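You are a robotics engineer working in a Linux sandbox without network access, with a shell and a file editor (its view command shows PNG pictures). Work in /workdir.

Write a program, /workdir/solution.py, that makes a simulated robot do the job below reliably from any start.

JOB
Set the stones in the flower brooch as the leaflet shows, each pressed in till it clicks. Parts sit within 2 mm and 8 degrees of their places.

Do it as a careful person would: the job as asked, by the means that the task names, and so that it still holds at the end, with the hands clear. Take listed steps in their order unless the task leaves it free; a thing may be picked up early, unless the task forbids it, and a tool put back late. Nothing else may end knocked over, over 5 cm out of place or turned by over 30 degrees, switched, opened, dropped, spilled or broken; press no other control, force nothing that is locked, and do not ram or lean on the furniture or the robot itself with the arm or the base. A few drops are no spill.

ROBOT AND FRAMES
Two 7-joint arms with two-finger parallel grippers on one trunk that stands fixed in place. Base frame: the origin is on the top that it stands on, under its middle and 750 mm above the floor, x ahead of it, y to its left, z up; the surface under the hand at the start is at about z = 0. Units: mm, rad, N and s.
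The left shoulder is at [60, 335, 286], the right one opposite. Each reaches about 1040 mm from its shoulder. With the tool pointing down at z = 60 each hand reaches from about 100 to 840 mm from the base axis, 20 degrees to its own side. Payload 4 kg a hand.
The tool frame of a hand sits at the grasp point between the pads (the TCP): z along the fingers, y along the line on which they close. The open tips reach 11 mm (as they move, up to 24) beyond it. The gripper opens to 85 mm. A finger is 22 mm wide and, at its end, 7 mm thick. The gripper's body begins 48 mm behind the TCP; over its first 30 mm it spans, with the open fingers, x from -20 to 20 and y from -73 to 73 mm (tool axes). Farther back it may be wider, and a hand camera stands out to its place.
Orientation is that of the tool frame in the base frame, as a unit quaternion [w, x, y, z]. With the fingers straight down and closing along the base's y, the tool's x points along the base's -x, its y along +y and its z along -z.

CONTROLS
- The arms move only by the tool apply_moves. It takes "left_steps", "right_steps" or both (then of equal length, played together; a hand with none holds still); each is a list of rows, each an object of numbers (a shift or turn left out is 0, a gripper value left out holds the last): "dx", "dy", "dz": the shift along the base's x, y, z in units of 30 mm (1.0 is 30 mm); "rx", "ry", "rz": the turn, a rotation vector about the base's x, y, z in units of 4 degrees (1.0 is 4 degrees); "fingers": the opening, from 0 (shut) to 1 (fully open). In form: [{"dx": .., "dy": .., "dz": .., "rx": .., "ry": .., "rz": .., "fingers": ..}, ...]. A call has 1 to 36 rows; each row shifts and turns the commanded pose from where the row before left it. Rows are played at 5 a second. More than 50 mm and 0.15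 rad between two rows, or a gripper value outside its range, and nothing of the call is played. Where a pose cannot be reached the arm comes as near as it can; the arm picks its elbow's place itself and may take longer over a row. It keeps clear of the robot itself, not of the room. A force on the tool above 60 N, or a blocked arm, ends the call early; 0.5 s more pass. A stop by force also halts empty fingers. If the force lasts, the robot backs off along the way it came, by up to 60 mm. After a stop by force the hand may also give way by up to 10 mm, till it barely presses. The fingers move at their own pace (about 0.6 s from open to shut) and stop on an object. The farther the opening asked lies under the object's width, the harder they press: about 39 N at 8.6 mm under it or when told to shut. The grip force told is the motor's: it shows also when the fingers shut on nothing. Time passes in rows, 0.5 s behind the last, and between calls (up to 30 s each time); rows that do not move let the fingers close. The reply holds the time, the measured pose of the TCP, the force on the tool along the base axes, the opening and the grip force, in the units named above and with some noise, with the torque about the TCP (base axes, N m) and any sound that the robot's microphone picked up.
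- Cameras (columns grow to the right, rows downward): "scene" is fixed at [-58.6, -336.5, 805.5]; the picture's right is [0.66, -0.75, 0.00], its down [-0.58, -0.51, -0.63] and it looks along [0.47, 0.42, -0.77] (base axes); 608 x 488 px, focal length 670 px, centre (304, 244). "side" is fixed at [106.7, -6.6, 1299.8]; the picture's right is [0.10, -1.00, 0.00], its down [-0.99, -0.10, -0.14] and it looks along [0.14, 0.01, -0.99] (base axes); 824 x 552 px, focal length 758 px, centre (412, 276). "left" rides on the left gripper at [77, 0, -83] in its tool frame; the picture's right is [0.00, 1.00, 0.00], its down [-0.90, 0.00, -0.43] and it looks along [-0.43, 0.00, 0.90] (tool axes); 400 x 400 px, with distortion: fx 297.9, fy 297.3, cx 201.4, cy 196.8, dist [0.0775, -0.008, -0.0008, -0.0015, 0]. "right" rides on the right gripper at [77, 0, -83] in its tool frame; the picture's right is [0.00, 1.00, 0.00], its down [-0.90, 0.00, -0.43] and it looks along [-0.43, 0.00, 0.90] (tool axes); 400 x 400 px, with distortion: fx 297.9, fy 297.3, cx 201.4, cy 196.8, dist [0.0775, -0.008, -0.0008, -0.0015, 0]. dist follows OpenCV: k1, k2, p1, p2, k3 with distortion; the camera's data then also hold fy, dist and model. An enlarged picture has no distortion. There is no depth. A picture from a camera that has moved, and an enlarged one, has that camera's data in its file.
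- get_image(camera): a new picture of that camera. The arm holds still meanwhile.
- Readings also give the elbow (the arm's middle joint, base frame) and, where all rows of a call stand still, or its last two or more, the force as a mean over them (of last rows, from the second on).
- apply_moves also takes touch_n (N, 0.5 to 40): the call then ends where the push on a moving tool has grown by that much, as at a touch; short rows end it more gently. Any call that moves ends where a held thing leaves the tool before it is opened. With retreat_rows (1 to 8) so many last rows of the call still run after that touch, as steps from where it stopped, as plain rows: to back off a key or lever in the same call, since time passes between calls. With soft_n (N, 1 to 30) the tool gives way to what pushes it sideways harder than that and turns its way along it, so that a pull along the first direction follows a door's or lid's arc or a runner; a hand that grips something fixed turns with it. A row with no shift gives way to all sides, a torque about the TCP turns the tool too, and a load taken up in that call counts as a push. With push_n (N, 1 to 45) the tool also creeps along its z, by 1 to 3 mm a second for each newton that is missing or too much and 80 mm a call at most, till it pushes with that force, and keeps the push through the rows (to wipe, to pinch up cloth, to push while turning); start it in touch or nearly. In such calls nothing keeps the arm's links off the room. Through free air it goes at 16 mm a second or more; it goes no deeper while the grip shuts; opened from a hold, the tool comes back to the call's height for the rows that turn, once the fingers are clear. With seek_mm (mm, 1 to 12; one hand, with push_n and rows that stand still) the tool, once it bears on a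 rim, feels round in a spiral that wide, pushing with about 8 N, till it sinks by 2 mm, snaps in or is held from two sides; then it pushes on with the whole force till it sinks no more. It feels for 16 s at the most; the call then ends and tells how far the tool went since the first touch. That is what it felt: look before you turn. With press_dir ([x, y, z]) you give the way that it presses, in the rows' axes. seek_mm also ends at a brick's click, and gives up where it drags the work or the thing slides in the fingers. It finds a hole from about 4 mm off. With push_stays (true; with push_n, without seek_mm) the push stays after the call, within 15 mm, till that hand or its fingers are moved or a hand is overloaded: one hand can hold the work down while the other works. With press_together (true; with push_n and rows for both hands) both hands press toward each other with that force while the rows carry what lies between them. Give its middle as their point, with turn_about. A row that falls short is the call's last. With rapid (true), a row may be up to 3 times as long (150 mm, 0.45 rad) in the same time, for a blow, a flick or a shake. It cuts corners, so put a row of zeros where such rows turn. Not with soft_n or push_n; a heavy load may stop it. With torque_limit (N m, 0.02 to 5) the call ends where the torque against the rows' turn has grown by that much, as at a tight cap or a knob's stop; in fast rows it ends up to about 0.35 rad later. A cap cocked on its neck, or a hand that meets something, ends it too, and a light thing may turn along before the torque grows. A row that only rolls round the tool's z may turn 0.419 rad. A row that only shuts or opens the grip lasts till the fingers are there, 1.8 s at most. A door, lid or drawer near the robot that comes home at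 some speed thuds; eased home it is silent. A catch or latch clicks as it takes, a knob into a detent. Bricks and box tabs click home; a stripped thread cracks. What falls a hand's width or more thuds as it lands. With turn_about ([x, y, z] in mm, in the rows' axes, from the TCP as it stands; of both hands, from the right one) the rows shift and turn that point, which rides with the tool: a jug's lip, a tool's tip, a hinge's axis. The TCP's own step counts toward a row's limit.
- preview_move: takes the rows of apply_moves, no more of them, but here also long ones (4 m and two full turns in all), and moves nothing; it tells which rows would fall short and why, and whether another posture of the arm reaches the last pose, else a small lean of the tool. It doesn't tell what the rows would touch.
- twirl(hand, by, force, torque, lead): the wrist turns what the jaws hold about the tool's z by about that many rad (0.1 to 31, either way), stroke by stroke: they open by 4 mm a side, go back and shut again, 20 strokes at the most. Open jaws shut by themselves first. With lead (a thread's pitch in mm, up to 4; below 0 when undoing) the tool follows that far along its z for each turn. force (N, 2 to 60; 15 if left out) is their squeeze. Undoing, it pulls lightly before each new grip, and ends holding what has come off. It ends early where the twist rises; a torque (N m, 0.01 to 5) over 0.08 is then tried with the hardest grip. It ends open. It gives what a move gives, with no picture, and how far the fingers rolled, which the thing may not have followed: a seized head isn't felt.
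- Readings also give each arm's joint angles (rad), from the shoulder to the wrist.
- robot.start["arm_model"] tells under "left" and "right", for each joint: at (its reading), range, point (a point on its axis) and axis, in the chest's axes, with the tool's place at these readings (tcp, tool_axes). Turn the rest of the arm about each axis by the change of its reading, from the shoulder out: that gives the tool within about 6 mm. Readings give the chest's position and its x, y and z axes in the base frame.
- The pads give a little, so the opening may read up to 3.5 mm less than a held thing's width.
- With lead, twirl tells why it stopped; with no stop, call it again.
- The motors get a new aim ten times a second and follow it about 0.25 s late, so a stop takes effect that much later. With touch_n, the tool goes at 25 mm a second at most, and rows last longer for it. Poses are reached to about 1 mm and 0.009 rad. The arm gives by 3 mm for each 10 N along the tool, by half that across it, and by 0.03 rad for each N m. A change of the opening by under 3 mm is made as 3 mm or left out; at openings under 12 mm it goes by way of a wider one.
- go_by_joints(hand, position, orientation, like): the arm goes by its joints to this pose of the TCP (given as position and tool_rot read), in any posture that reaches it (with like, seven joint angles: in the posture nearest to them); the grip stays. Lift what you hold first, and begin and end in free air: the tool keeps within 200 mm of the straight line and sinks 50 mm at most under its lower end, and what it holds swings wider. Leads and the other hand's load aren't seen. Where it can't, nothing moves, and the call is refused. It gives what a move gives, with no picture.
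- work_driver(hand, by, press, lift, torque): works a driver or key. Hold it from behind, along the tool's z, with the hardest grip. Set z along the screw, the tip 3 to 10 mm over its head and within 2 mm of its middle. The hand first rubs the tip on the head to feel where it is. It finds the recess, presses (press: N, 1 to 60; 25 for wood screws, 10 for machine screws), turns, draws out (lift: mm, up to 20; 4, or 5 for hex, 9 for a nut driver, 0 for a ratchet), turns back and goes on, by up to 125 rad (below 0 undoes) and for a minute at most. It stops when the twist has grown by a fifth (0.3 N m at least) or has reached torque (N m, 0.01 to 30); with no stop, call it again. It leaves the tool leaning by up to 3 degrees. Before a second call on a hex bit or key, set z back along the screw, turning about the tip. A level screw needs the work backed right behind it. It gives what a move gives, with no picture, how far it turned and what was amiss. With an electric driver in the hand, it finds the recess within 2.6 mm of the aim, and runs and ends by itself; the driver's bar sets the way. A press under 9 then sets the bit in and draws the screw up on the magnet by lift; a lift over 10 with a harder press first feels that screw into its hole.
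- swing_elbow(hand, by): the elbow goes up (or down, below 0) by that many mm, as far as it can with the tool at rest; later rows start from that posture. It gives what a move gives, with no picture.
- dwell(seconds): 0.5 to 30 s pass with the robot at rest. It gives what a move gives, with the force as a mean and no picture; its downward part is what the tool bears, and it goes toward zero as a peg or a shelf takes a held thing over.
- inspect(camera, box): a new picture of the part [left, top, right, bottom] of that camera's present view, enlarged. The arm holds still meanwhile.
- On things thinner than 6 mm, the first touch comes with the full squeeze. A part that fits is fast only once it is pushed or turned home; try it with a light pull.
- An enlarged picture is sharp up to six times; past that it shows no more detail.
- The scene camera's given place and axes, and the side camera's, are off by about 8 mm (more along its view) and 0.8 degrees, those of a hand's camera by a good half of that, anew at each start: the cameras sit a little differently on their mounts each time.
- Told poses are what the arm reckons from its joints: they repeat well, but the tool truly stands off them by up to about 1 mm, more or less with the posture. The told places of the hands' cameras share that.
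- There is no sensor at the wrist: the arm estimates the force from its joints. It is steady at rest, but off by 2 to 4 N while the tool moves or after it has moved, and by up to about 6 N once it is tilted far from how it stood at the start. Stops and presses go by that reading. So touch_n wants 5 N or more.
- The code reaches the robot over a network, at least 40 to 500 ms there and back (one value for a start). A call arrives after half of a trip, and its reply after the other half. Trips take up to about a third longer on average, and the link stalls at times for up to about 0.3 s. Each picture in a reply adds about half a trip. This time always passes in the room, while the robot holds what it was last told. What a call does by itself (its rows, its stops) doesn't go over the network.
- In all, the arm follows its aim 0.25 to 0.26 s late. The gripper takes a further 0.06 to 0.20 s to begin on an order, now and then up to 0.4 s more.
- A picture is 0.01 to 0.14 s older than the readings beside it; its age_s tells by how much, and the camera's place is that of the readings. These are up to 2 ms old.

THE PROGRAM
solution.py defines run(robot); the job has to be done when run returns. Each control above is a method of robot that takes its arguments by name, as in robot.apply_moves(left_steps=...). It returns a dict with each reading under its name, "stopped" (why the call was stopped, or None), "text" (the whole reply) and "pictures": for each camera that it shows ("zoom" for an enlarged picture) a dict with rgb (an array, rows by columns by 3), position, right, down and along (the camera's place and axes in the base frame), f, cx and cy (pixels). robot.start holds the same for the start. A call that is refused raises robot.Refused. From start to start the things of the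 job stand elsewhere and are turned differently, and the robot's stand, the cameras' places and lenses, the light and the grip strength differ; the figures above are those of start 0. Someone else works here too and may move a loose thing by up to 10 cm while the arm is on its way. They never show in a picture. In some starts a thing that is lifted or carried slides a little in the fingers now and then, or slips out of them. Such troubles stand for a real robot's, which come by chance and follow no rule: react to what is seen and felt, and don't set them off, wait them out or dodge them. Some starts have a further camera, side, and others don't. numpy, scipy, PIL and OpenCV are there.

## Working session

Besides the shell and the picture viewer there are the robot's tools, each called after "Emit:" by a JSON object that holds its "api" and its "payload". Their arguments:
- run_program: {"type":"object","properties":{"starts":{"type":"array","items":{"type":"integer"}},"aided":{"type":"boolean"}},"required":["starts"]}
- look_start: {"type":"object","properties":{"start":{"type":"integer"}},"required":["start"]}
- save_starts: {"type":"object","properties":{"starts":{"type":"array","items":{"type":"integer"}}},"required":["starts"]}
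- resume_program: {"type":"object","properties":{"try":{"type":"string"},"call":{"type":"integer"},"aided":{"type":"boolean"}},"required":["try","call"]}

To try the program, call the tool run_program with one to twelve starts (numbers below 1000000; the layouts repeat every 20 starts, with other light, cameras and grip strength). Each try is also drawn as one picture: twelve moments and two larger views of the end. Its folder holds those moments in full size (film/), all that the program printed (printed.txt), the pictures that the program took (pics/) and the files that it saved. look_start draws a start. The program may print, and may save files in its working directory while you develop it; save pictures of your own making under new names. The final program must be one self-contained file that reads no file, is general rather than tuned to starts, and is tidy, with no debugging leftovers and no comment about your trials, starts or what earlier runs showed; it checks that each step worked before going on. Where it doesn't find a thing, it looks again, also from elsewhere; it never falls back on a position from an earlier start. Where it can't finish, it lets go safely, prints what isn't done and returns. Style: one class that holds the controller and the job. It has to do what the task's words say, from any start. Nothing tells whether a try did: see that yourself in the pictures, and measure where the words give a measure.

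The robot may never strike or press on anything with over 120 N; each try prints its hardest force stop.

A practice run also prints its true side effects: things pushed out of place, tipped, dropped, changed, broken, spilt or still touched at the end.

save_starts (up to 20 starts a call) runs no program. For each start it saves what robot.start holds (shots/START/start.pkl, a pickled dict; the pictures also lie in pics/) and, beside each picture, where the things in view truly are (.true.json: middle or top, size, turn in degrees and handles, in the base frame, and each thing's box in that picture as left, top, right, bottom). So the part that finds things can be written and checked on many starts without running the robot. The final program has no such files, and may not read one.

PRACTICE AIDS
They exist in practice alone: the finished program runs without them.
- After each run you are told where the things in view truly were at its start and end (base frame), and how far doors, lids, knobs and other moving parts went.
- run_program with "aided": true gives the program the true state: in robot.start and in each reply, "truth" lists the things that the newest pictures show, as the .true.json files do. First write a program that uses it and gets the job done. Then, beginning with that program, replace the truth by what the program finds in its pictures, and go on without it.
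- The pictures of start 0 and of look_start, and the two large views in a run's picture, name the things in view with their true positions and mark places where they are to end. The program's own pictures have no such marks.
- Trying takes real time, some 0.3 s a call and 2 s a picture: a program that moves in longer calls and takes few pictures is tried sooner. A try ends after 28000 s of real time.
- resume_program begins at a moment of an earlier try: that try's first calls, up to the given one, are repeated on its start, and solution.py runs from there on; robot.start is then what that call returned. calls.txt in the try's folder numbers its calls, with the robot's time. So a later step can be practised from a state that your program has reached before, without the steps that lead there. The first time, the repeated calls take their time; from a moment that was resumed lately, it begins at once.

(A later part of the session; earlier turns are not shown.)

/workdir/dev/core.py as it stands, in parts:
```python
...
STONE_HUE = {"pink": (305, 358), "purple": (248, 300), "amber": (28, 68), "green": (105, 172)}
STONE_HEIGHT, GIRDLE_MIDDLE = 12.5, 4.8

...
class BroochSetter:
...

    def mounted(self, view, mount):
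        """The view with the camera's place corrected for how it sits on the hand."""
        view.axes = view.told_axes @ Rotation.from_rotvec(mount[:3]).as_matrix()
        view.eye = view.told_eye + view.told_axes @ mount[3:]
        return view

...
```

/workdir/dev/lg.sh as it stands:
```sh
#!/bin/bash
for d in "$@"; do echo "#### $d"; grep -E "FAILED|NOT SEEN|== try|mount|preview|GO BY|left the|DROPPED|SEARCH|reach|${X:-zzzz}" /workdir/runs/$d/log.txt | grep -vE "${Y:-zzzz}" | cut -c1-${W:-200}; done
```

```bash
cd /workdir/dev; sed -n 420,850p core.py
```

```text
        if point is not None:
            tips, rot = self.measured(hand)
            view = self.mounted(SimpleNamespace(told_axes=rot @ CAMERA_AXES, told_eye=tips + rot @ CAMERA), self.mount[hand])
            ray = (point - view.eye) @ view.axes
            side = int(np.clip(2 * radius * lens["f"] / max(ray[2], 1), size / 6 + 1, size))
            slope = ray[:2] / max(ray[2], 1)
            middle = slope * (1 + lens["dist"][0] * min(slope @ slope, 1)) * lens["f"] + [lens["cx"], lens["cy"]]
            left, top = (int(value) for value in np.clip(middle - side / 2, 0, size - side))
            box = [left, top, left + side, top + side]
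        picture = self.robot.inspect(camera=hand, box=box)["pictures"]["zoom"]
        rgb = picture["rgb"].astype(np.float32)
        if point is None and hand not in self.blocks:
            lit = rgb[(rgb.min(axis=2) > 40) & (rgb.max(axis=2) < 240)]
            if len(lit):
                self.gains[hand] = 1 / np.median(lit / lit.mean(axis=1, keepdims=True), axis=0)
        axes = Rotation.from_matrix(np.c_[picture["right"], picture["down"], picture["along"]]).as_matrix()
        view = SimpleNamespace(rgb=cv2.GaussianBlur(rgb * self.gains[hand], (0, 0), 0.8), f=picture["f"],
                               centre=np.array([picture["cx"], picture["cy"]]) - 0.5,
                               told_axes=axes, told_eye=np.array(picture["position"], float))
        return self.mounted(self.with_edges(view), self.mount[hand])

    @staticmethod
    def with_edges(view):
        """Adds a view's grain, and its edges' directions as doubled angles, the faint ones weighing like the bold."""
        view.shades = cv2.GaussianBlur(np.sqrt(view.rgb + 4), (0, 0), 0.8)
        view.grain = max(2.6 * np.percentile(np.linalg.norm(view.shades[:, 3:] - view.shades[:, :-3], axis=2), 10), 0.04)
        field = ((cv2.Sobel(view.shades, -1, 0, 1) - 1j * cv2.Sobel(view.shades, -1, 1, 0)) ** 2).sum(axis=2)
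        field /= np.abs(field) + cv2.GaussianBlur(np.abs(field), (0, 0), 4.5) + (6 * view.grain) ** 2
        view.field = cv2.GaussianBlur(np.dstack([field.real, field.imag]), (0, 0), 2.0)
        return view

    @staticmethod
    def project(view, points):
        rays = (points - view.eye) @ view.axes
        return rays[..., :2] / np.maximum(rays[..., 2:], 1e-3) * view.f + view.centre

    def rays(self, view, pixels):
        slopes = (np.asarray(pixels, float) - view.centre) / view.f
        return self.unit(np.concatenate([slopes, np.ones_like(slopes[..., :1])], axis=-1) @ view.axes.T)

    def on_level(self, view, pixels, height):
        rays = self.rays(view, pixels)
        return view.eye + rays * (height - view.eye[2]) / np.minimum(rays[..., 2:], -1e-3)

    @staticmethod
    def inside(view, pixels, border=3.0):
        return ((pixels > border) & (pixels < np.array(view.rgb.shape[1::-1]) - 1 - border)).all(axis=-1)

    def sample(self, view, image, points):
        pixels = self.project(view, points).astype(np.float32)
        return cv2.remap(image, pixels[..., 0], pixels[..., 1], cv2.INTER_LINEAR, borderMode=cv2.BORDER_REPLICATE)

    @staticmethod
    def level_grid(xs, ys, height):
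        x, y = np.meshgrid(xs, ys)
        return np.dstack([x, y, np.full_like(x, height)])

    @staticmethod
    def goldness(view):
        red, blue = view.rgb[..., 0], view.rgb[..., 2]
        return np.clip(((red - blue) / (red + 10) - 0.2) / 0.25, 0, 1)

    @staticmethod
    def colour_mask(view, kind):
        hue, saturation, value = cv2.split(cv2.cvtColor(view.rgb, cv2.COLOR_RGB2HSV))
        low, high = STONE_HUE[kind]
        vivid = saturation * value / (value + 12) > (0.38 if kind == "amber" else 0.27)
        return ((hue > low) & (hue < high) & vivid).astype(np.uint8)

    def camera_pose(self, point, distance, yaw, pitch, slant):
        """The pose from which the camera sees a point that far off, slanted toward the fingers."""
        rot = self.tool_axes([0, 0, 0, yaw, pitch])
        ray = np.array([-np.sin(np.radians(slant)), 0, np.cos(np.radians(slant))])
        return np.r_[point - rot @ (CAMERA + distance * ray), yaw, pitch]

    # ---------------------------------------------------------------- the block, and the cameras' mounts

    def spot_block(self, view):
        """The pale block with the gold frame on the dark board, roughly, or None."""
        xs, ys = np.arange(-20.0, 620, 2), np.arange(-400.0, 400, 2)
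        grid = self.level_grid(xs, ys, BLOCK_TOP + 2)
        image = self.sample(view, np.dstack([np.log(view.rgb.mean(axis=2) + 10), self.goldness(view)]), grid)
        patch = self.level_grid(np.arange(-92.0, 93, 2), np.arange(-92.0, 93, 2), 0.0)
        best = (0.6, None)
        for yaw in range(0, 360, 5):
            local = (patch @ self.turn(yaw))[..., :2]
            gold = np.any([np.linalg.norm((local - NEST[:2] - cup.place) / np.add(STONE_HALF[cup.kind][::-1], 3), axis=2) < 1
                           for cup in self.cups], axis=0)
            template = np.dstack([(np.abs(local) < BLOCK_HALF).all(axis=2), gold]).astype(np.float32)
            _, score, _, (column, row) = cv2.minMaxLoc(cv2.matchTemplate(image, template, cv2.TM_CCOEFF_NORMED))
            if score > best[0]:
                best = (score, self.body(self.turn(yaw), [xs[column] + 92, ys[row] + 92, 0.0]))
        return best[1]

    def block_edges(self, view, reach):
        """Pixels on the edges of the block's top that stand against the dark board, and their outward ways."""
        eye, half = self.to_body(self.block, view.eye), np.r_[BLOCK_HALF, 0]
        sides = [way for way in np.array([[1, 0, 0], [0, 1, 0], [-1, 0, 0], [0, -1, 0]]) if eye @ way < np.abs(way) @ half]
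        ways = np.repeat(sides, 12, axis=0)
        along = np.tile(np.linspace(-0.85, 0.85, 12), len(sides))[:, None] * np.cross(UP, ways)
        points = self.to_world(self.block, (ways + along) * half + UP * BLOCK_EDGE)
        outward, offsets = ways @ self.block.rot.T, np.arange(-reach, reach, 0.2)
        profiles = self.sample(view, view.rgb, points[:, None] + offsets[:, None] * outward[:, None]).mean(axis=2)
        falls = np.maximum(profiles[:, :-2] - profiles[:, 2:], 0) ** 3 + 1e-9
        falls *= np.abs(offsets[1:-1] - offsets[1:-1][falls.argmax(axis=1), None]) < 2
        pixels = self.project(view, points + outward * (falls @ offsets[1:-1] / falls.sum(axis=1))[:, None])
        clear = (profiles[:, -1] < 0.7 * profiles.max(axis=1)) & self.inside(view, pixels)
        return pixels[clear], ways[clear]

    def fit_block(self, hand, views):
        """Fits the block's place and the camera's mount to the block's edges. Gives the misfit."""
        def misfit(values):
            block, errors = self.body(self.turn(values[6]), values[7:]), []
            for view, (pixels, ways) in zip(views, edges):
                local = self.to_body(block, self.on_level(self.mounted(view, values[:6]), pixels, values[9] + BLOCK_EDGE))
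                errors.append((local * ways).sum(axis=1) - np.abs(ways[:, :2]) @ BLOCK_HALF)
            return np.r_[np.concatenate(errors), values[:3] * 30, values[3:6] * 0.06, values[9] * 4]

        for reach in (20, 6, 2.5):
            edges = [self.block_edges(view, reach) for view in views]
            if min(len(pixels) for pixels, _ in edges) < 12:
                return np.inf
            guess = np.r_[self.mount[hand], self.heading(self.block.rot[:, 0]), self.block.origin]
            fit = least_squares(misfit, guess, loss="soft_l1", f_scale=0.3, x_scale="jac")
            errors = np.abs(misfit(fit.x)[:-7])
            self.mount[hand], self.block = fit.x[:6], self.body(self.turn(fit.x[6]), fit.x[7:])
        return np.percentile(errors, 85)

    def calibrate(self, hand):
        """Looks at the block from several sides until the camera's mount is known."""
        views, middle = [], self.to_world(self.block, UP * BLOCK_TOP)
        for yaw, pitch, distance, slant, aside in (
                (20, 20, 320, 25, 90), (20, 20, 320, 25, -90), (20, -12, 210, 18, 0), (110, 0, 210, 20, 0),
                (190, -8, 320, 25, 90), (190, -8, 320, 25, -90), (190, 22, 200, 22, 0), (150, 0, 300, 20, 0),
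                (60, 25, 240, 20, 0), (60, -12, 300, 20, 0), (230, -5, 250, 20, 0)):
            point = middle + self.turn(SIDE[hand] * yaw)[:, 1] * SIDE[hand] * aside
            (pose,), (strain,) = self.posture(hand, self.camera_pose(point, distance, SIDE[hand] * yaw, pitch, slant))
            if strain < 1 and self.plan_path(hand, [pose], FULL_OPENING) and self.travel(hand, pose):
                views.append(self.look(hand, middle, 105))
                if self.fit_block(hand, views) < 1.0 and len(views) >= 7:
                    self.blocks[hand] = self.block
                    return True
        return False

    def measure_leaflet(self, view):
        """Finds the line where the white leaflet meets the table behind the board."""
        xs, ys = np.arange(LEAFLET_FOOT - 8, LEAFLET_FOOT + 55, 0.5), np.arange(-130.0, 131, 5)
        best = 0.04
        for yaw in np.arange(-7, 7.1, 0.5):
            points = self.to_world(self.block, self.level_grid(xs, ys, 0.0) @ self.turn(yaw).T)
            shades = np.log(self.sample(view, view.rgb, points).mean(axis=2) + 10)
            rises = np.percentile(shades[:, 8:] - shades[:, :-8], 40, axis=0)
            if rises.max() > best:
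                best, self.leaflet = rises.max(), SimpleNamespace(way=self.turn(yaw)[:, 0], foot=xs[rises.argmax() + 4] - 1.5)

    def look_down(self, hand, x, y):
        """A wide view of the table around a point from high up, or None."""
        angles = np.array(list(itertools.product((10, 35, 60, 100, 140, 180), (25, 35, 45, 10, -5, -20))), float)
        poses, strain = self.posture(hand, [self.camera_pose(np.array([x, y, 0.0]), 430, SIDE[hand] * yaw, pitch, max(pitch, 10))
                                            for yaw, pitch in angles])
        cost = strain + np.abs(poses[:, 3]) / 150 + np.abs(angles[:, 1] - 28) / 70
        for pose in poses[np.argsort(np.where(strain < 1, cost, np.inf))[:min(4, (strain < 1).sum())]]:
            if self.travel(hand, pose) if self.block else self.move(hand, [pose]):
                return self.look(hand)
        return None

    def find_block(self, hand):
        """Looks for the block from above, from one place after another, and calibrates the camera on it."""
        self.use(hand)
        self.set_fingers(hand, FULL_OPENING)
        for x, y in ((310, 20), (260, 120), (370, 100), (230, -40)):
            view = self.look_down(hand, x, SIDE[hand] * y)
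            block = view and self.spot_block(view)
            if block:
                self.block, self.frame = block, self.body(block.rot, self.to_world(block, NEST))
                if self.calibrate(hand):
                    self.frame = self.body(self.block.rot, self.to_world(self.block, NEST))
                    self.measure_leaflet(self.mounted(view, self.mount[hand]))
                    return
            self.park(hand)
        raise RuntimeError(f"the {hand} hand's camera does not find the brooch's block")

    # ---------------------------------------------------------------- fitting shapes to edges

    def edge_profiles(self, view, image, points, tangents, reach):
        """What the image shows across each edge, with the normals and offsets that were scanned."""
        normals = self.unit(np.cross(tangents, points - view.eye))
        offsets = np.linspace(-reach, reach, 25)
        scan = points[:, None] + offsets[:, None] * normals[:, None]
        profiles = np.mean([self.sample(view, image, scan + along * tangents[:, None]) for along in (-0.35, 0, 0.35)], axis=0)
        return normals, offsets, profiles, self.inside(view, self.project(view, points))

    def fit_edges(self, body, find_edges, reaches, stiffness):
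        """Shifts and turns a body until its edges lie on those found in the pictures."""
        total = np.zeros(6)
        for reach in reaches:
            points, normals, offsets, weights = find_edges(body, reach)
            system = np.c_[normals, np.cross(points - body.origin, normals)]
            change, trust = np.zeros(6), weights
            for _ in range(4):
                weighted = system.T * trust
                change = np.linalg.solve(weighted @ system + np.diag(stiffness), weighted @ offsets - stiffness * total)
                trust = weights / (1 + ((offsets - system @ change) / (0.25 * reach)) ** 2)
            total += change
            body = self.body(Rotation.from_rotvec(change[3:]).as_matrix() @ body.rot, body.origin + change[:3], body.kind)
        body.support = float(trust.sum())
        return body

    def frame_edges(self, view, frame, reach):
        """Where the settings' outlines pass from gold to the block behind them."""
        angles = np.radians(np.arange(0, 360, 7.5))
        circle = np.c_[np.cos(angles), np.sin(angles)]
        eye, points, tangents = self.to_body(frame, view.eye), [], []
        for cup in self.cups:
            for wall, height, far in ((3.2, cup.rim - 0.5, True), (2.55, 0.3, False)):
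                half = np.add(STONE_HALF[cup.kind][::-1], wall)
                ring = np.c_[cup.place + circle * half, np.full(len(circle), height)]
                facing = ((ring - eye)[:, :2] * circle / half).sum(axis=1) > 0
                points.append(ring[facing == far])
                tangents.append(np.c_[circle[:, ::-1] * half * [-1, 1], np.zeros(len(circle))][facing == far])
        points, tangents = self.to_world(frame, np.vstack(points)), self.unit(np.vstack(tangents)) @ frame.rot.T
        normals, offsets, profiles, inside = self.edge_profiles(view, view.gold, points, -tangents, reach)
        falls = np.maximum(-np.diff(profiles, axis=1), 0)
        found = falls @ (offsets[1:] + offsets[:-1]) / 2 / (falls.sum(axis=1) + 1e-6)
        weights = np.clip(profiles[:, :3].mean(axis=1) - profiles[:, -3:].mean(axis=1) - 0.3, 0, 0.5) / 0.5
        return points, normals, found, weights * inside * self.in_sight(view, points)

    def in_sight(self, view, points):
        """Which points of the frame are hidden neither by the fingers nor by stones in it."""
        slopes = (self.project(view, points) - view.centre) / view.f
        seen = (slopes[:, 1] < 0.04) | (np.abs(slopes[:, 0]) > 0.22 + 1.2 * np.maximum(slopes[:, 1] - 0.2, 0))
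        sight = self.unit(view.eye - points)
        for cup in self.cups:
            if cup.filled:
                offsets = self.cup_point(cup, 2.0) - points
                miss = np.linalg.norm(np.cross(offsets, sight), axis=1)
                seen &= miss > STONE_HALF[cup.kind][1] + 2.0
        return seen

    def measure_frame(self, view):
        """Measures the frame, which has some play in its nest. False if it is not seen there."""
        view.gold = self.goldness(view)
        level = self.body(self.turn(self.heading(self.frame.rot[:, 0])), np.r_[self.frame.origin[:2], self.block.origin[2] + BLOCK_TOP])
        frame = self.fit_edges(level, lambda body, reach: self.frame_edges(view, body, reach),
                               (4.0, 3.0, 2.0, 1.5, 1.0, 1.0), np.array([0.02, 0.02, 3.0, 3e4, 3e4, 30.0]))
        if frame.support < 25:
            return False
        self.frame = frame
        return True

    def visible_edges(self, view, stone):
        """Points on the edges of a stone's facets that face the camera, and the edges' directions."""
        rings = self.stone_rings(stone.kind)
        following, eye = np.roll(rings, -1, axis=1), self.to_body(stone, view.eye)
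        facets = np.cross(following[:-1] - rings[:-1], rings[1:] - rings[:-1])
        front = ((eye - rings[:-1]) * facets).sum(axis=2) > 0
        ribs = front | np.roll(front, 1, axis=1)
        ribs[0] = False
        front = np.vstack([np.full(12, eye[2] < 0), front, np.full(12, eye[2] > STONE_HEIGHT)])
        hoops = front[:-1] | front[1:]
        starts = self.to_world(stone, np.vstack([rings[hoops], rings[:-1][ribs]]))
        ends = self.to_world(stone, np.vstack([following[hoops], rings[1:][ribs]]))
        return np.vstack([starts + part * (ends - starts) for part in (0.3, 0.7)]), np.tile(self.unit(ends - starts), (2, 1))

    @staticmethod
    def edge_strength(view, steps):
        return np.clip(np.linalg.norm(steps, axis=-1) / view.grain - 2.5, 0, 4) / 4

    def stone_edges(self, views, stone, reach):
        """Where the pictures show the visible edges of a stone's facets."""
        found = []
        for view in views:
            points, tangents = self.visible_edges(view, stone)
            normals, offsets, profiles, inside = self.edge_profiles(view, view.shades, points, tangents, reach)
            lag = max(1, round(0.12 / (offsets[1] - offsets[0])))
            steps, offsets = profiles[:, 2 * lag:] - profiles[:, :-2 * lag], offsets[lag:-lag]
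            best = (np.linalg.norm(steps, axis=2) * np.exp(-(offsets / reach) ** 2)).argmax(axis=1)
            found.append((points, normals, offsets[best], self.edge_strength(view, steps[np.arange(len(best)), best]) * inside))
        return [np.concatenate(part) for part in zip(*found)]

    def sideways(self, view, point, span, step):
        """A grid of shifts across a view's line of sight to a point."""
        sight, steps = self.unit(point - view.eye), np.arange(-span, span + 0.1, step)
        across = self.unit(np.cross(view.axes[:, 1], sight))
        return np.array(list(itertools.product(steps, steps))) @ [across, np.cross(sight, across)]

    def best_shift(self, view, stone, shifts):
        """The stone, moved by the shift that brings the most of its edges onto the picture's, and how many."""
        points, tangents = self.visible_edges(view, stone)
        pixels = self.project(view, points)
        ways = (self.unit(self.project(view, points + 0.1 * tangents) - pixels) @ [1, 1j]) ** 2
        moves = self.project(view, stone.origin + shifts) - self.project(view, stone.origin)
        found = cv2.remap(view.field, pixels.astype(np.float32) + moves.astype(np.float32)[:, None], None, cv2.INTER_NEAREST)
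        scores = found.reshape(len(shifts), -1) @ np.c_[ways.real, ways.imag].astype(np.float32).ravel() / np.sqrt(len(points))
        return self.body(stone.rot, stone.origin + shifts[scores.argmax()], stone.kind), scores.max()

    def shifted_onto_edges(self, view, stone, span):
        return self.best_shift(view, stone, self.sideways(view, stone.origin, span, 0.25))[0]

    def track_stone(self, views, stone, reaches=(0.8, 0.6, 0.4, 0.3), stiffness=(0.05, 0.05, 0.05, 2, 2, 2)):
        """Refines a stone's pose, and notes how much of its facet pattern and of its crown the pictures bear out."""
        stone = self.fit_edges(stone, lambda body, reach: self.stone_edges(views, body, reach), reaches, np.array(stiffness))
        points, _, offsets, weights = self.stone_edges(views, stone, 0.6)
        hits = weights * np.exp(-0.5 * (offsets / 0.15) ** 2)
        on_crown = self.to_body(stone, points)[:, 2] > 10.9
        stone.merit = ((hits - 0.25).sum() + (hits[on_crown] - 0.35).sum()) / len(views)
        stone.crown = hits[on_crown].sum() / max(on_crown.sum(), 1)
        return stone

    def stone_pose(self, views, kind, near):
        """The likeliest pose of a stone that lies any way up near a point, from two views."""
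        angles = [(way, tilt, spin - way) for tilt in range(0, 181, 10)
                  for way in np.linspace(0, 360, max(1, round(36 * np.sin(np.radians(tilt)))), endpoint=False)
                  for spin in range(0, 180 if kind == "green" else 30, 10 if tilt % 180 else 5)]
        sight, across = self.unit(near - views[0].eye), self.sideways(views[0], near, 7.8, 0.6)
        along = np.array(list(itertools.product(np.arange(-12, 12.1, 0.8), (-1, -0.5, 0, 0.5, 1))))
        along = along @ [sight, self.unit(np.cross(sight, near - views[1].eye))]
        guesses = []
        for rot in Rotation.from_euler("ZYZ", angles, degrees=True).as_matrix():
            stone, first = self.best_shift(views[0], self.body(rot, near - rot[:, 2] * STONE_HEIGHT / 2, kind), across)
            stone, second = self.best_shift(views[1], stone, along)
            guesses.append((first + second, self.tilt(rot), stone))
        guesses.sort(key=lambda guess: -guess[0])
        rivals = []
        for low, high in ((-1, 5), (5, 45), (45, 75), (75, 105), (105, 165), (165, 181)):
            starts = [stone for _, tilt, stone in guesses if low < tilt < high][:5]
            fits = [self.track_stone(views, stone, (1.2, 0.8, 0.6, 0.4, 0.3)) for stone in starts]
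            rivals.append(self.reconciled(views, max(fits, key=lambda fit: fit.merit)))
        return max(rivals, key=lambda fit: fit.merit)

    def reconciled(self, views, stone):
        """A stone's pose, refined with the cameras shifted by the little that their views of it disagree."""
        views = [SimpleNamespace(**vars(view)) for view in views]
        for _ in range(2):
            alone = [self.track_stone([view], self.shifted_onto_edges(view, stone, 1.5), stiffness=(1, 1, 1, 5, 5, 5)) for view in views]
            shifts = np.array([self.stone_middle(fit) for fit in alone]) - self.stone_middle(stone)
            for view, shift in zip(views, shifts):
                view.eye = view.eye - shift + shifts.mean(axis=0)
            stone = self.track_stone(views, stone)
        return stone

    # ---------------------------------------------------------------- finding the loose stones

    def spot_stones(self, view):
        """The patches of a stone's colour and size in a wide view that are not part of the brooch."""
        found = []
        for kind in STONE_HALF:
            mask = cv2.morphologyEx(self.colour_mask(view, kind), cv2.MORPH_CLOSE, np.ones((3, 3), np.uint8))
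            for contour in cv2.findContours(mask, cv2.RETR_EXTERNAL, cv2.CHAIN_APPROX_NONE)[0]:
                pixel, radius = cv2.minEnclosingCircle(contour)
                height = self.support_height(self.on_level(view, pixel, BOARD_TOP + 7))
                middle = self.on_level(view, pixel, height + (10 if height == BLOCK_TOP else 7))
                scale = ((middle - view.eye) @ view.axes[:, 2]) / view.f
                area = cv2.contourArea(cv2.convexHull(contour)) * scale ** 2
                if not (70 < area < 750 and radius * scale < 21 and self.inside(view, np.array(pixel), radius)):
                    continue
                is_gold = kind == "amber" and height == BLOCK_TOP
                beyond = self.to_body(self.block, middle) @ self.leaflet.way - self.leaflet.foot
                if not self.is_set(middle) and not is_gold and beyond < 25:
                    found.append(self.spot(kind, middle, max(beyond, 0) / 10))
        return found

    @staticmethod
    def spot(kind, middle, doubt):
        return SimpleNamespace(kind=kind, middle=middle, doubt=doubt)

    def note_stones(self, view):
        """Brings the list of loose stones up to date with a wide view."""
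        for spot in self.spot_stones(view):
            twins = [other for other in self.loose
                     if other.kind == spot.kind and np.linalg.norm((other.middle - spot.middle)[:2]) < 14]
            if twins:
                twins[0].middle = spot.middle
            else:
                self.loose.append(spot)

    def survey(self, hand, shift=0.0):
        """Looks down on a hand's half of the table."""
        self.use(hand)
        self.set_fingers(hand, 0.0)
        x, y = self.block.origin[:2]
        for ahead in (x + 120 - shift, 170 - shift):
            view = self.look_down(hand, ahead, y / 3 + SIDE[hand] * (120 + shift))
            if view:
                self.note_stones(view)

    def hands_for(self, point):
        """Both hands, the one first that reaches a point with more ease."""
        def effort(hand):
            span = np.linalg.norm(point[:2] - SHOULDER[:2] * [1, SIDE[hand]])
            return max(span - 450, 3 * (340 - span), 0) + 25 * (hand != self.hand)

        return sorted(SIDE, key=effort)

    def viewpoints(self, hand, middle):
        """Pairs of free poses from which a hand's camera sees a point from two directions, the best first."""
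        options = []
        for yaw, pitch, farther in itertools.product(range(0, 360, 15), (0, 15, -12, 28, -25, 40), (0, 28)):
            pair, strain = self.posture(hand, [self.camera_pose(middle, 180 + farther, yaw, pitch, farther / 7),
                                               self.camera_pose(middle, 195 + farther, yaw, pitch, 35)])
            eyes = pair[:, :3] + self.tool_axes(pair) @ CAMERA
            sight = middle + self.unit(eyes - middle)[:, None] * np.arange(12, 150, 6)[:, None]
            hidden = max(0, 11 - self.distance(sight).min())
            if strain.max() < 1 and abs(pair[0, 3] - pair[1, 3]) < 1:
                swing = abs(pair[0, 3] - self.pose[hand][3])
                cost = 2 * strain.max() + abs(pitch) / 20 + farther / 30 + hidden / 3 + swing / 200
                options.append((cost + self.dice.random() / 3, pair))
        return (pair for _, pair in sorted(options, key=lambda option: option[0]) if self.clearance(pair, 60.0).min() > 8)

    def is_set(self, point):
        return any(np.linalg.norm((point - self.cup_point(cup))[:2]) < 9 for cup in self.cups if cup.filled)

    def shows_colour(self, view, stone):
        """Whether most of what a view shows of a stone has that stone's colour."""
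        points = self.to_world(stone, self.stone_rings(stone.kind) * [0.7, 0.7, 0.7] + 2 * UP)
        return self.sample(view, self.colour_mask(view, stone.kind), points).mean() > 0.5

    def examine(self, spot):
        """Looks closely at a spotted stone and takes it off the list. Gives its pose, or None."""
        self.loose = [other for other in self.loose if other is not spot]
        middle, near = spot.middle, []
        for hand in self.hands_for(middle):
            self.use(hand)
            pair = next((pair for pair in itertools.islice(self.viewpoints(hand, middle), 10) if self.plan_path(hand, pair, 60.0)), None)
            if pair is None or not self.travel(hand, pair[0]):
                continue
            self.set_fingers(hand, 60.0)
            self.note_stones(self.look(hand))
            near = [other.middle for other in self.loose if other.kind == spot.kind and np.linalg.norm(other.middle - middle) < 20]
            if not near and self.support_height(middle) < BLOCK_TOP:
                return None
```

```bash
cd /workdir/dev; sed -n 850,1260p core.py
```

```text
                return None
            middle = min(near, key=lambda other: np.linalg.norm(other - spot.middle), default=middle)
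            self.loose = [other for other in self.loose if np.linalg.norm(other.middle - middle) > 8]
            views = [self.look(hand, middle, 21)]
            if self.travel(hand, pair[1]):
                views.append(self.look(hand, middle, 21))
                stone = self.stone_pose(views, spot.kind, middle)
                stone.doubt = spot.doubt
                if self.is_set(stone.origin) and stone.origin[2] < BLOCK_TOP + 9:
                    return None
                seen_again = near and spot.doubt > 0.4 and self.support_height(middle) > 0
                if any(self.shows_colour(view, stone) for view in views) and (stone.merit > LEAST_MERIT or seen_again):
                    return self.settled(stone)
                if not near:
                    return None
                break
        self.loose.append(self.spot(spot.kind, middle, max(spot.doubt, 0) + 0.5))
        return None

    def search_block(self, kind, shift):
        """The pose of a stone that has come to lie on the block, where the frame may have its colour. Or None."""
        hand = self.hands_for(self.block.origin)[0]
        self.use(hand)
        self.set_fingers(hand, FULL_OPENING)
        if not self.look_down(hand, self.block.origin[0] + 100 - shift, self.block.origin[1]):
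            return None
        grid = self.to_world(self.block, self.level_grid(np.arange(-80.0, 81), np.arange(-65.0, 66), BLOCK_TOP + 10))
        view, places = self.look(hand, grid[65, 80], 95), []
        mask = cv2.morphologyEx(self.sample(view, self.colour_mask(view, kind), grid), cv2.MORPH_CLOSE, np.ones((2, 2), np.uint8))
        breadth = cv2.distanceTransform(mask, cv2.DIST_L2, 5)
        while breadth.max() > 4.5 and len(places) < 5:
            place = grid.reshape(-1, 3)[breadth.argmax()]
            breadth[np.linalg.norm(grid - place, axis=2) < 14] = 0
            places += [] if self.is_set(place) else [place]
        stones = [self.examine(self.spot(kind, place, 0.0)) for place in places]
        return max(filter(None, stones), key=lambda stone: stone.merit, default=None)

    def settled(self, stone):
        """The stone's pose, with its height drawn toward that of what it lies on."""
        corners = self.to_world(stone, self.stone_rings(stone.kind).reshape(-1, 3))
        gap = min(corner[2] - self.support_height(corner) for corner in corners)
        if abs(gap) < (1.5 if self.support_height(stone.origin) == BLOCK_TOP else 3.5):
            stone.origin = stone.origin - 0.75 * gap * UP
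        self.leaflet.foot = max(self.leaflet.foot, (self.to_body(self.block, corners) @ self.leaflet.way).max() - 2)
        return stone

    def is_short_of(self, kind):
        """Whether the list holds fewer clearly seen stones of a kind than there are settings for them."""
        return sum(spot.kind == kind and spot.doubt < 1 for spot in self.loose) < sum(cup.kind == kind and not cup.filled for cup in self.cups)

    def find_stone(self, kind):
        """The pose of a loose stone of a kind, or None. Looks round again while one is missing."""
        for shift in (0, 45, -45, 90):
            for hand in self.hands_for(self.block.origin):
                if self.is_short_of(kind):
                    self.survey(hand, shift)
            stone = self.search_block(kind, shift) if self.is_short_of(kind) else None
            spots = [spot for spot in self.loose if spot.kind == kind]
            if stone or spots:
                return stone or self.examine(min(spots, key=lambda spot: spot.doubt + np.linalg.norm(spot.middle - self.block.origin) / 1000))
        raise RuntimeError(f"no loose {kind} stone is to be seen")

    # ---------------------------------------------------------------- planning grasps

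    def held_points(self, stone, pose):
        """A stone's corners in the axes of the hand that takes it at a pose."""
        return (self.to_world(stone, self.stone_rings(stone.kind).reshape(-1, 3)) - pose[:3]) @ self.tool_axes(pose)

    def grasp(self, hand, stone, pose, cup):
        """A grasp at a pose with the widest opening that fits there, or None. Setbacks make it less choosy."""
        points = self.held_points(stone, pose)
        width, approach = np.ptp(points[:, 1]), [self.backed_off(pose, way) for way in (0, 10, 22, STAND_OFF)]
        for opening, gap in ((width + 10, 0.6), (width + 7.5, 0.6), (width + 5.5, np.clip(1.2 - 0.3 * cup.tries, -1.2, 0.6))):
            if min(self.clearance(approach, opening).min(), self.clearance(pose, width)[0]) > gap:
                return SimpleNamespace(hand=hand, pose=pose, opening=opening, width=width, points=points, put=None)
        return None

    def failures_near(self, poses):
        """How many grasps much like each of these have failed."""
        offsets = np.atleast_2d(poses)[:, None] - np.reshape(self.failed_grasps, (-1, 5))
        return (np.abs(self.wrap(offsets)) < [12, 12, 12, 20, 12]).all(axis=2).sum(axis=1)

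    def is_upright(self, stone, within):
        return stone.merit > LEAST_MERIT and stone.crown > LEAST_CROWN and self.tilt(stone.rot) < within

    def setting_grasps(self, hand, stone, cup):
        """Upright grasps with which a stone goes straight into its setting, the best first."""
        turns, width = np.arange(0, 360, 180 if cup.kind == "green" else 30), 2 * STONE_HALF[cup.kind][1]
        places = []
        for turn, offset, height in itertools.product(turns, (0, 4, -4), (4.3, 5.3)):
            yaw = self.heading(self.frame.rot[:, 1]) + turn
            tips = self.cup_point(cup, height - CATCH_DEPTH) + self.turn(yaw)[:, 0] * offset
            (pose,), (strain,) = self.posture(hand, np.r_[tips, yaw, 0])
            room = min(self.clearance(pose, width + 3.5)[0], 1.5)
            if strain < 1 and room > 0:
                places.append((2 * strain - 2 * room + abs(offset) / 10 + height / 3, pose, offset, height))
        options = []
        for (cost, place, offset, height), turn in itertools.product(sorted(places, key=lambda entry: entry[0])[:6], turns):
            yaw = self.heading(stone.rot[:, 0]) + turn
            tips = stone.origin + UP * height + self.turn(yaw)[:, 0] * offset
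            (pose,), (strain,) = self.posture(hand, np.r_[tips, yaw, 0])
            if strain < 1:
                swing = abs(pose[3] - place[3]) + abs(pose[3] - self.pose[hand][3]) / 2
                room = min(self.clearance(pose, width + 10)[0], 4)
                options.append((cost + 2 * strain + swing / 200 - room / 2 + self.failures_near(pose)[0]
                                + self.dice.random() * cup.tries / 4, pose, place))
        for _, pose, place in sorted(options, key=lambda option: option[0]):
            grasp = self.grasp(hand, stone, pose, cup)
            if grasp:
                grasp.place = place
                yield grasp

    def grips(self, hand, stone, yaw):
        """The poses at one yaw that get the pads onto a stone, and what speaks against each."""
        pitch, offset, depth = np.array(list(itertools.product(PITCHES, (0, 3, -3, 6, -6, 9, -9), (5, 3, 1, -1)))).T
        rots = self.tool_axes(np.c_[np.zeros((len(pitch), 3)), np.full(len(pitch), yaw), pitch])
        girdle = self.to_world(stone, np.outer(np.linspace(1.2, 8.45, 8), UP))
        tips = girdle.mean(axis=0) + rots[:, :, 0] * offset[:, None] + rots[:, :, 2] * depth[:, None]
        poses, strain = self.posture(hand, np.c_[tips, np.full(len(pitch), yaw), pitch])
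        on_pad = (girdle - tips[:, None]) @ rots
        cover = (np.clip((11 - np.abs(on_pad[..., 0])) / 2.5, 0, 1) * np.clip(-on_pad[..., 2] / 2.5, 0, 1)).mean(axis=1)
        corners = self.to_world(stone, self.stone_rings(stone.kind).reshape(-1, 3))
        usable = (strain < 1) & (cover > 0.2) & (tips[:, 2] - 11 * np.abs(np.sin(np.radians(pitch))) > corners[:, 2].min() + 0.6)
        closing = np.abs(rots[0, :, 1] @ stone.rot)
        square = closing.max() if stone.kind == "green" else max(closing[2], np.hypot(*closing[:2]))
        cost = np.degrees(np.arccos(min(square, 1))) / 4 + 6 * (1 - cover) + np.abs(offset) / 8 + np.abs(pitch) / 90 + 2 * strain
        room = self.clearance(poses[usable] + [0, 0, 1.5, 0, 0], np.ptp(corners @ rots[0, :, 1]) + 6)
        return poses[usable][room > -1], (cost[usable] + np.interp(room, [-1, 0.5, 3], [8, 2, 0]))[room > -1]

    def turning_grasps(self, hand, stone, cup):
        """Grasps with which a stone is brought to a free spot and turned toward upright, the best first."""
        base = [self.heading(stone.rot[:, 0])] + [self.heading(stone.rot[:, 2])] * (5 < self.tilt(stone.rot) < 175)
        found = [self.grips(hand, stone, yaw) for yaw in np.add.outer(base, np.arange(0, 360, 15)).ravel()]
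        poses, cost = (np.concatenate(part) for part in zip(*found))
        if not len(poses):
            return
        rots, ups = self.tool_axes(poses), self.tool_axes(np.c_[np.zeros((len(PITCHES), 4)), PITCHES])[:, 2]
        heights = (self.to_world(stone, self.stone_rings(stone.kind).reshape(-1, 3)) - poses[:, None, :3]) @ rots @ ups.T
        tilts = np.degrees(np.arccos(np.clip(stone.rot[:, 2] @ rots @ ups.T, -1, 1)))
        drop = np.maximum(heights.min(axis=1) + 11 * np.abs(np.sin(np.radians(PITCHES))), 0)
        on_end = np.maximum(np.ptp(heights, axis=1) - 2 * STONE_HALF[stone.kind][1] - 4, 0)
        landing = np.interp(tilts, *LANDING_COST) * (stone.merit > LEAST_MERIT) + drop / 3 + on_end / 2 + np.abs(PITCHES) / 90
        cost = cost + landing.min(axis=1) + 4 * self.failures_near(poses) + self.dice.random(len(cost)) * cup.tries / 4
        tried = []
        for row in np.argsort(cost):
            if any(np.abs(poses[row, 3:] - other).max() < 12 for other in tried):
                continue
            grasp, column = self.grasp(hand, stone, poses[row], cup), landing[row].argmin()
            if grasp:
                tried.append(poses[row, 3:])
                grasp.cost, grasp.put = cost[row], self.put_down_pose(grasp, cup, PITCHES[column], tilts[row, column])
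                if grasp.put is not None:
                    yield grasp

    def put_down_pose(self, grasp, cup, pitch, tilt):
        """A pose that lays a held stone on a free spot of the board where it can be taken again, or None."""
        setter = self.hands_for(self.cup_point(cup))[0]
        spots = self.to_world(self.block, [[x, side * y, BOARD_TOP] for x in (-70, -30, 10, 50)
                                           for y in (105, 140, 175, 205) for side in (1, -1)])
        room = np.array([min([np.linalg.norm(spot - other.middle) for other in self.loose] + [70]) for spot in spots])
        grid = np.array(list(itertools.product(range(len(spots)), range(0, 360, 15))))
        poses = np.c_[spots[grid[:, 0]], grid[:, 1], np.full(len(grid), pitch)]
        points = grasp.points @ self.tool_axes([0, 0, 0, 0, pitch]).T
        poses[:, 2] += max(-points[:, 2].min(), 11 * abs(np.sin(np.radians(pitch))))
        poses, strain = self.posture(grasp.hand, poses)
        again = np.c_[poses[:, :4], np.full(len(grid), -0.8 * pitch if tilt > 60 else 0.0)]
        strain_again = self.posture(grasp.hand if tilt > 60 else setter, again)[1]
        cost = 2 * strain + strain_again + (70 - room[grid[:, 0]]) / 10 + np.abs(poses[:, 3] - grasp.pose[3]) / 200
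        cost += np.linalg.norm(poses[:, :2] - grasp.pose[:2], axis=1) / 400 + self.dice.random(len(grid)) * cup.tries / 6
        for index in np.argsort(np.where(strain < 1, cost, np.inf))[:min(40, (strain < 1).sum())]:
            if self.clearance(np.array([poses[index], again[index]]) + [0, 0, 9, 0, 0], grasp.width + 12).min() > 4:
                return poses[index]
        return None

    def workable(self, grasp):
        """Whether the arm gets to a grasp, and on with the stone to where it is to go."""
        self.use(grasp.hand)
        hand, goal = grasp.hand, grasp.place if grasp.put is None else grasp.put
        there = self.route(hand, self.pose[hand], grasp.pose, grasp.opening)
        onward = self.route(hand, grasp.pose, goal, grasp.width, grasp.points)
        return bool(there and onward) and self.can_follow(hand, there + onward)

    def plan_grasp(self, stone, cup):
        """The best grasp: one for setting the stone if there is any, or else one for turning it. Or None."""
        hands = self.hands_for(stone.origin)
        for hand in hands if self.is_upright(stone, 8) else []:
            for grasp in itertools.islice(self.setting_grasps(hand, stone, cup), 6):
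                if self.workable(grasp):
                    return grasp
        grasps = [grasp for hand in hands for grasp in itertools.islice(self.turning_grasps(hand, stone, cup), 12)]
        grasps.sort(key=lambda grasp: grasp.cost + (grasp.hand != self.hand))
        return next((grasp for grasp in grasps if self.workable(grasp)), None)

    # ---------------------------------------------------------------- handling a stone

    def holds(self, grasp):
        width, force = self.reply[grasp.hand + "_grip_width"], self.reply[grasp.hand + "_gripper_force"]
        return force > 6 and width > self.opening[grasp.hand] + 1

    def release(self, hand, by):
        """Opens the fingers a little and takes them away."""
        self.set_fingers(hand, self.reply[hand + "_grip_width"] + by)
        self.carried = None
        self.move(hand, [self.raised(self.pose[hand], self.pose[hand][2] + 40, self.opening[hand])], 10.0)

    def pick(self, grasp, stone):
        """Takes and lifts a stone after a last look at it. True if it is in the hand."""
        hand = grasp.hand
        self.set_fingers(hand, grasp.opening)
        if not self.travel(hand, self.backed_off(grasp.pose, STAND_OFF)):
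            return False
        view = self.look(hand, self.stone_middle(stone), 21)
        seen = self.track_stone([view], self.shifted_onto_edges(view, stone, 4.0), stiffness=(1, 1, 1, 300, 300, 300))
        if stone.merit <= LEAST_MERIT:
            seen = stone
        elif seen.merit < LEAST_MERIT / 2 or (grasp.put is None and not self.is_upright(seen, 8)):
            return False
        if grasp.put is None:
            sight = self.stone_middle(seen) - view.eye
            seen.origin = seen.origin - sight * (seen.origin[2] - stone.origin[2]) / sight[2]
        if self.feel(hand, grasp.pose + np.r_[self.stone_middle(seen) - self.stone_middle(stone), 0, 0], 8.0, 4.0) < 2.5:
            tips, rot = self.measured(hand)
            grasp.held = self.body(rot.T @ seen.rot, (seen.origin - tips) @ rot, stone.kind)
            grasp.held.origin[1] -= self.stone_middle(grasp.held)[1]
            self.set_fingers(hand, grasp.width - 5)
            self.carried = grasp
            lifted = self.pose[hand] + [0, 0, 3, 0, 0]
            if self.holds(grasp) and self.move(hand, [lifted, self.backed_off(lifted, 18)], 12.0) and self.holds(grasp):
                return True
        self.release(hand, 9.0 if self.carried else 0.0)
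        self.failed_grasps.append(grasp.pose)
        return False

    def below_hand(self, grasp):
        """Where the held stone comes to lie if it leaves the fingers here."""
        tips, rot = self.measured(grasp.hand)
        middle = tips + rot @ grasp.points.mean(axis=0)
        return np.r_[middle[:2], self.support_height(middle) + 7]

    def put_down(self, grasp, cup, goal):
        """Lays the held stone on the board, at another spot if something is in the way. Gives where it is."""
        hand = grasp.hand
        for _ in range(3):
            if goal is None or not self.travel(hand, goal + [0, 0, 18, 0, 0], grasp.points) or not self.holds(grasp):
                break
            if self.feel(hand, goal - [0, 0, 4, 0, 0], 6.0, 1.5) < 9:
                break
            self.loose.append(self.spot(cup.kind, self.below_hand(grasp), 2.0))
            goal = self.put_down_pose(grasp, cup, goal[4], 0.0)
        if self.holds(grasp) and self.pose[hand][2] > self.below_hand(grasp)[2] + 18:
            self.feel(hand, np.r_[self.pose[hand][:2], 0.0, self.pose[hand][3:]], 6.0, 3.0)
        place = self.below_hand(grasp)
        self.release(hand, 8.0)
        return place

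    def check_grip(self, grasp):
        """Measures the stone's pose in the hand anew. False if it has slid or tipped."""
        tips, rot = self.measured(grasp.hand)
        expected = self.body(rot @ grasp.held.rot, tips + rot @ grasp.held.origin, grasp.held.kind)
        view = self.look(grasp.hand, self.stone_middle(expected), 19)
        seen = self.track_stone([view], self.shifted_onto_edges(view, expected, 3.0), stiffness=(1, 1, 1, 30, 30, 30))
        sight = self.stone_middle(seen) - view.eye
        seen.origin = seen.origin - sight * (seen.origin[2] - expected.origin[2]) / sight[2]
        grasp.held = self.body(rot.T @ seen.rot, (seen.origin - tips) @ rot, seen.kind)
        return self.is_upright(seen, 6) and np.linalg.norm(seen.origin - expected.origin) < 2.4

    def find_frame(self, grasp, cup):
        """Carries the held stone to a place from which the camera measures the frame. True if it does."""
        hand, yaw = grasp.hand, grasp.place[3]
        middle = (self.cup_point(cup) + 2 * self.frame.origin) / 3
        hovers = np.array([np.r_[middle[:2] + self.turn(yaw)[:2, 0] * ahead, 58, yaw, 0] for ahead in (52, 35, 15)])
        for hover in hovers[np.argsort(np.maximum(self.posture(hand, hovers)[1], 0.8), kind="stable")]:
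            if not (self.travel(hand, hover, grasp.points) and self.holds(grasp)):
                return False
            if self.measure_frame(self.look(hand, middle, 64)):
                return True
        self.blocks.clear()
        return False

    def insert(self, grasp, cup):
        """Lowers the held stone into its setting until it rests on the catch. True if it does."""
        hand, yaw = grasp.hand, grasp.place[3]
        if not (self.find_frame(grasp, cup) and self.check_grip(grasp)):
            return False
        if cup.kind == "green":
            yaw -= self.wrap(self.heading(self.tool_axes(self.pose[hand]) @ grasp.held.rot[:, 0]) - self.heading(self.frame.rot[:, 1]), 180)
        rim = np.r_[self.cup_point(cup) - self.tool_axes([0, 0, 0, yaw, 0]) @ grasp.held.origin, yaw, 0]
        if not self.move(hand, [np.r_[rim[:2], 58, rim[3:]]], 25.0):
            return False
        for nudge in ((0, 0), (1.0, 0), (-1.0, 0), (0, 1.0), (0, -1.0)):
            target = rim + np.r_[self.turn(yaw)[:2, :2] @ nudge, 0, 0, 0]
            self.feel(hand, target + [0, 0, 2.5, 0, 0], 8.0, 3.0)
            if self.holds(grasp):
                self.take_up_pose(hand)
                self.feel(hand, target - [0, 0, 8, 0, 0], 6.0, 1.0)
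            if self.holds(grasp) and rim[2] - self.pose[hand][2] > CATCH_DEPTH - 1.2:
                return True
            if not self.holds(grasp) or not self.move(hand, [target + [0, 0, 8, 0, 0]], 8.0):
                break
        return False

    def rests_in(self, stone, cup):
        """Whether a stone lies upright in its setting."""
        offset = stone.origin - self.cup_point(cup, -CATCH_DEPTH)
        return self.is_upright(stone, 9) and np.linalg.norm(offset[:2]) < 2.2 and offset[2] < 2

    def seen_in(self, view, cup):
        """The pose of the stone that a view shows in a setting."""
        starts = [self.body(self.frame.rot @ self.turn(90 + spin), self.cup_point(cup, -CATCH_DEPTH - 0.5), cup.kind)
                  for spin in ((0,) if cup.kind == "green" else (0, 7.5, 15, 22.5))]
        fits = [self.track_stone([view], self.shifted_onto_edges(view, start, 2.5), stiffness=(1, 1, 1, 30, 30, 2)) for start in starts]
        return max(fits, key=lambda stone: stone.merit)

    def press(self, hand, cup):
        """Presses on a stone with the shut fingers, harder each time, until it clicks. True if it does."""
        top = self.cup_point(cup, STONE_HEIGHT - CATCH_DEPTH)
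        yaws = self.pose[hand][3] + np.array([0, 30, -30, 60, -60, 90, -90])
        poses, strain = self.posture(hand, [np.r_[top, yaw, 0] for yaw in yaws])
        pose, snaps = poses[np.argmin(np.maximum(strain, 0.8))], self.snaps
        if not self.travel(hand, pose + [0, 0, 25, 0, 0]):
            return False
        self.set_fingers(hand, 0.0)
        if self.feel(hand, pose + [0, 0, 2.5, 0, 0], 8.0, 4.0) < 1.5:
            for force, step in ((24.0, 1.0), (34.0, 1.0), (40.0, 1.2), (40.0, 2.5), (40.0, 3.5)):
                if self.snaps == snaps:
                    self.feel(hand, pose - [0, 0, 22, 0, 0], force, step)
                    self.move(hand, [pose + [0, 0, 3, 0, 0]], 5.0)
            cup.presses += 1
        self.move(hand, [pose + [0, 0, 30, 0, 0]], 20.0)
        if self.snaps == snaps and cup.presses == 3:
            print(f"A {cup.kind} stone sits in its setting, but no click was heard under the hardest press.")
        return self.snaps > snaps or cup.presses == 3

    # ---------------------------------------------------------------- the job

    def get_bearings(self):
        """Has each hand find the block and look round, unless it has done so."""
        for hand in ("right", "left"):
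            if hand not in self.blocks:
                self.find_block(hand)
                self.survey(hand)

    def try_stone(self, cup):
        """Does the next thing that a setting needs: sets a stone, or lays one ready. False at a setback."""
        stone = self.find_stone(cup.kind)
        if stone is None:
            return False
        cup.filled = self.rests_in(stone, cup) and self.press(self.hand, cup)
        if cup.filled:
            return True
        grasp = None if self.rests_in(stone, cup) and cup.presses else self.plan_grasp(stone, cup)
        if grasp is None or not self.pick(grasp, stone):
            self.loose.append(self.spot(cup.kind, self.stone_middle(stone), stone.doubt + 0.25))
            return False
        hand, snaps = grasp.hand, self.snaps
        if grasp.put is not None or not self.insert(grasp, cup):
            goal = self.put_down_pose(grasp, cup, 0.0, 0.0) if grasp.put is None else grasp.put
            self.loose.append(self.spot(cup.kind, self.put_down(grasp, cup, goal if self.holds(grasp) else None), -1.0))
            return grasp.put is not None
        self.release(hand, 3.8)
        in_place = self.rests_in(self.seen_in(self.look(hand, self.cup_point(cup, 3.0), 21), cup), cup)
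        cup.filled = self.snaps > snaps or (in_place and self.press(hand, cup))
        if not cup.filled:
            self.loose.append(self.spot(cup.kind, self.cup_point(cup, 4.0), -1.0))
        return cup.filled

    def fill(self, cup):
        for _ in range(MOST_TRIES):
            self.get_bearings()
            if not self.try_stone(cup):
                cup.tries += 1
            if cup.filled:
                return
        raise RuntimeError(f"a {cup.kind} stone would not go into its setting")

    def run(self):
        try:
            for hand in SIDE:
                self.park(hand)
            for cup in self.cups:
                self.fill(cup)
        except (RuntimeError, self.robot.Refused) as trouble:
            left = [cup for cup in self.cups if not cup.filled]
            print(f"Not done: {trouble}. Still to be set: {', '.join(cup.kind for cup in left)}.")
            if self.carried:
                self.put_down(self.carried, left[0], None)
        for hand in SIDE:
            self.park(hand)


def run(robot):
    BroochSetter(robot).run()
```

```bash
cd /workdir/dev; python - <<'E'
import ast,re
src=open('core.py').read()
t=ast.parse(src)
names=[]
for n in t.body:
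    if isinstance(n,ast.Assign):
        for x in ast.walk(n.targets[0]):
            if isinstance(x,ast.Name): names.append(x.id)
    if isinstance(n,ast.ClassDef):
        for m in n.body:
            if isinstance(m,ast.FunctionDef):
                names.append(m.name)
                st={x.id for x in ast.walk(m) if isinstance(x,ast.Name) and isinstance(x.ctx,ast.Store)}|{a.arg for a in m.args.args}
                ld={x.id for x in ast.walk(m) if isinstance(x,ast.Name) and isinstance(x.ctx,ast.Load)}
                u=st-ld-{'_'}
                if u: print('unused locals',m.name,u)
for n in names:
    if len(re.findall(r'\b'+n+r'\b',src))<2: print('unused',n)
print(max(len(l) for l in src.splitlines()), len(src.splitlines()))
E
grep -n "truth\|open(\|print" core.py; ./lg.sh 018_start104 018_start106 018_start109 018_start110 018_start118 2>&1 | grep -v "True filled" | cut -c1-200; cp core.py core_v18.py; cp core.py ../solution.py
```

```text
unused locals mounted {'self'}
unused GIRDLE_MIDDLE
unused __init__
143 1241
1180:            print(f"A {cup.kind} stone sits in its setting, but no click was heard under the hardest press.")
1233:            print(f"Not done: {trouble}. Still to be set: {', '.join(cup.kind for cup in left)}.")
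#### 018_start104
[3] GO BY JOINTS left
[6] GO BY JOINTS right
[29] mount right 7 0.51 [ 0.    0.07 -0.52] [ 1.4 -4.6  1.2] [240.03  52.03  -0.66] -0.03
[59] mount left 7 0.17 [ 0.45 -0.3  -0.44] [ 1.3 -1.2  3.3] [238.8   49.76   0.42] -0.07
[202]   pick FAILED 28.0 0.1
[202] == try 4 purple False  t=327
[220] == try 4 purple True  t=362
[327] == try 7 green True  t=542
#### 018_start106
[3] GO BY JOINTS left
[6] GO BY JOINTS right
[29] mount right 7 0.6 [-0.3   0.07 -0.71] [-2.9  3.3 -3.6] [288.75  51.22   0.  ] 0.03
[59] mount left 7 0.15 [ 0.29  0.35 -0.22] [ 3.9 -1.4  3.3] [289.46  49.18   0.88] 0.13
#### 018_start109
[3] GO BY JOINTS left
[5] GO BY JOINTS right
[28] mount right 7 0.13 [ 0.48 -0.09 -0.16] [-1.5 -0.1 -8.7] [290.86  50.2    0.48] -0.0
[58] mount left 7 0.22 [ 0.14 -0.25 -0.1 ] [-2.2  0.7 -5.5] [288.31  50.89   0.59] -0.03
[112] == try 1 pink True  t=174
[130] == try 1 pink True  t=210
[236] == try 4 purple True  t=382
[257] == try 4 purple True  t=428
[275] == try 4 purple True  t=464
[293] == try 4 purple True  t=500
#### 018_start110
[3] GO BY JOINTS left
[6] GO BY JOINTS right
[29] mount right 7 0.16 [ 0.19 -0.07 -0.29] [-0.8 -1.2 -6.6] [289.12  50.8    0.37] 0.03
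[59] mount left 7 0.09 [-0.02  0.21 -0.08] [-6.5 -3.5 -7.1] [289.63  49.09   0.68] 0.0
[97] EXAMINE FAILED pink [312. -55.  19.] 0.0
[97] == try 1 pink False  t=173
#### 018_start118
[3] GO BY JOINTS left
[6] GO BY JOINTS right
[29] mount right 7 0.23 [-0.5  -0.16  0.14] [-4.6  0.8  1.7] [190.68  -0.24  -0.13] 0.05
[59] mount left 7 0.15 [-0.03 -0.41  0.43] [-0.6 -1.9 -1.8] [189.95   1.24   0.02] 0.02
[177] == try 3 purple True  t=266
[322] == try 7 green True  t=496
```

```bash
cd /workdir/dev; grep -n "GIRDLE_MIDDLE\|mounted" harness.py; python - <<'E'
s=open('core.py').read()
s=s.replace("STONE_HEIGHT, GIRDLE_MIDDLE = 12.5, 4.8","STONE_HEIGHT = 12.5")
s=s.replace("    def mounted(self, view, mount):","    @staticmethod\n    def mounted(view, mount):")
open('core.py','w').write(s)
E
python -c "import ast;ast.parse(open('core.py').read())"; cp core.py ../solution.py; cd ..; python -c "import solution; print(solution.run)"
```

```text
<function run at 0x7f9a944956c0>
```

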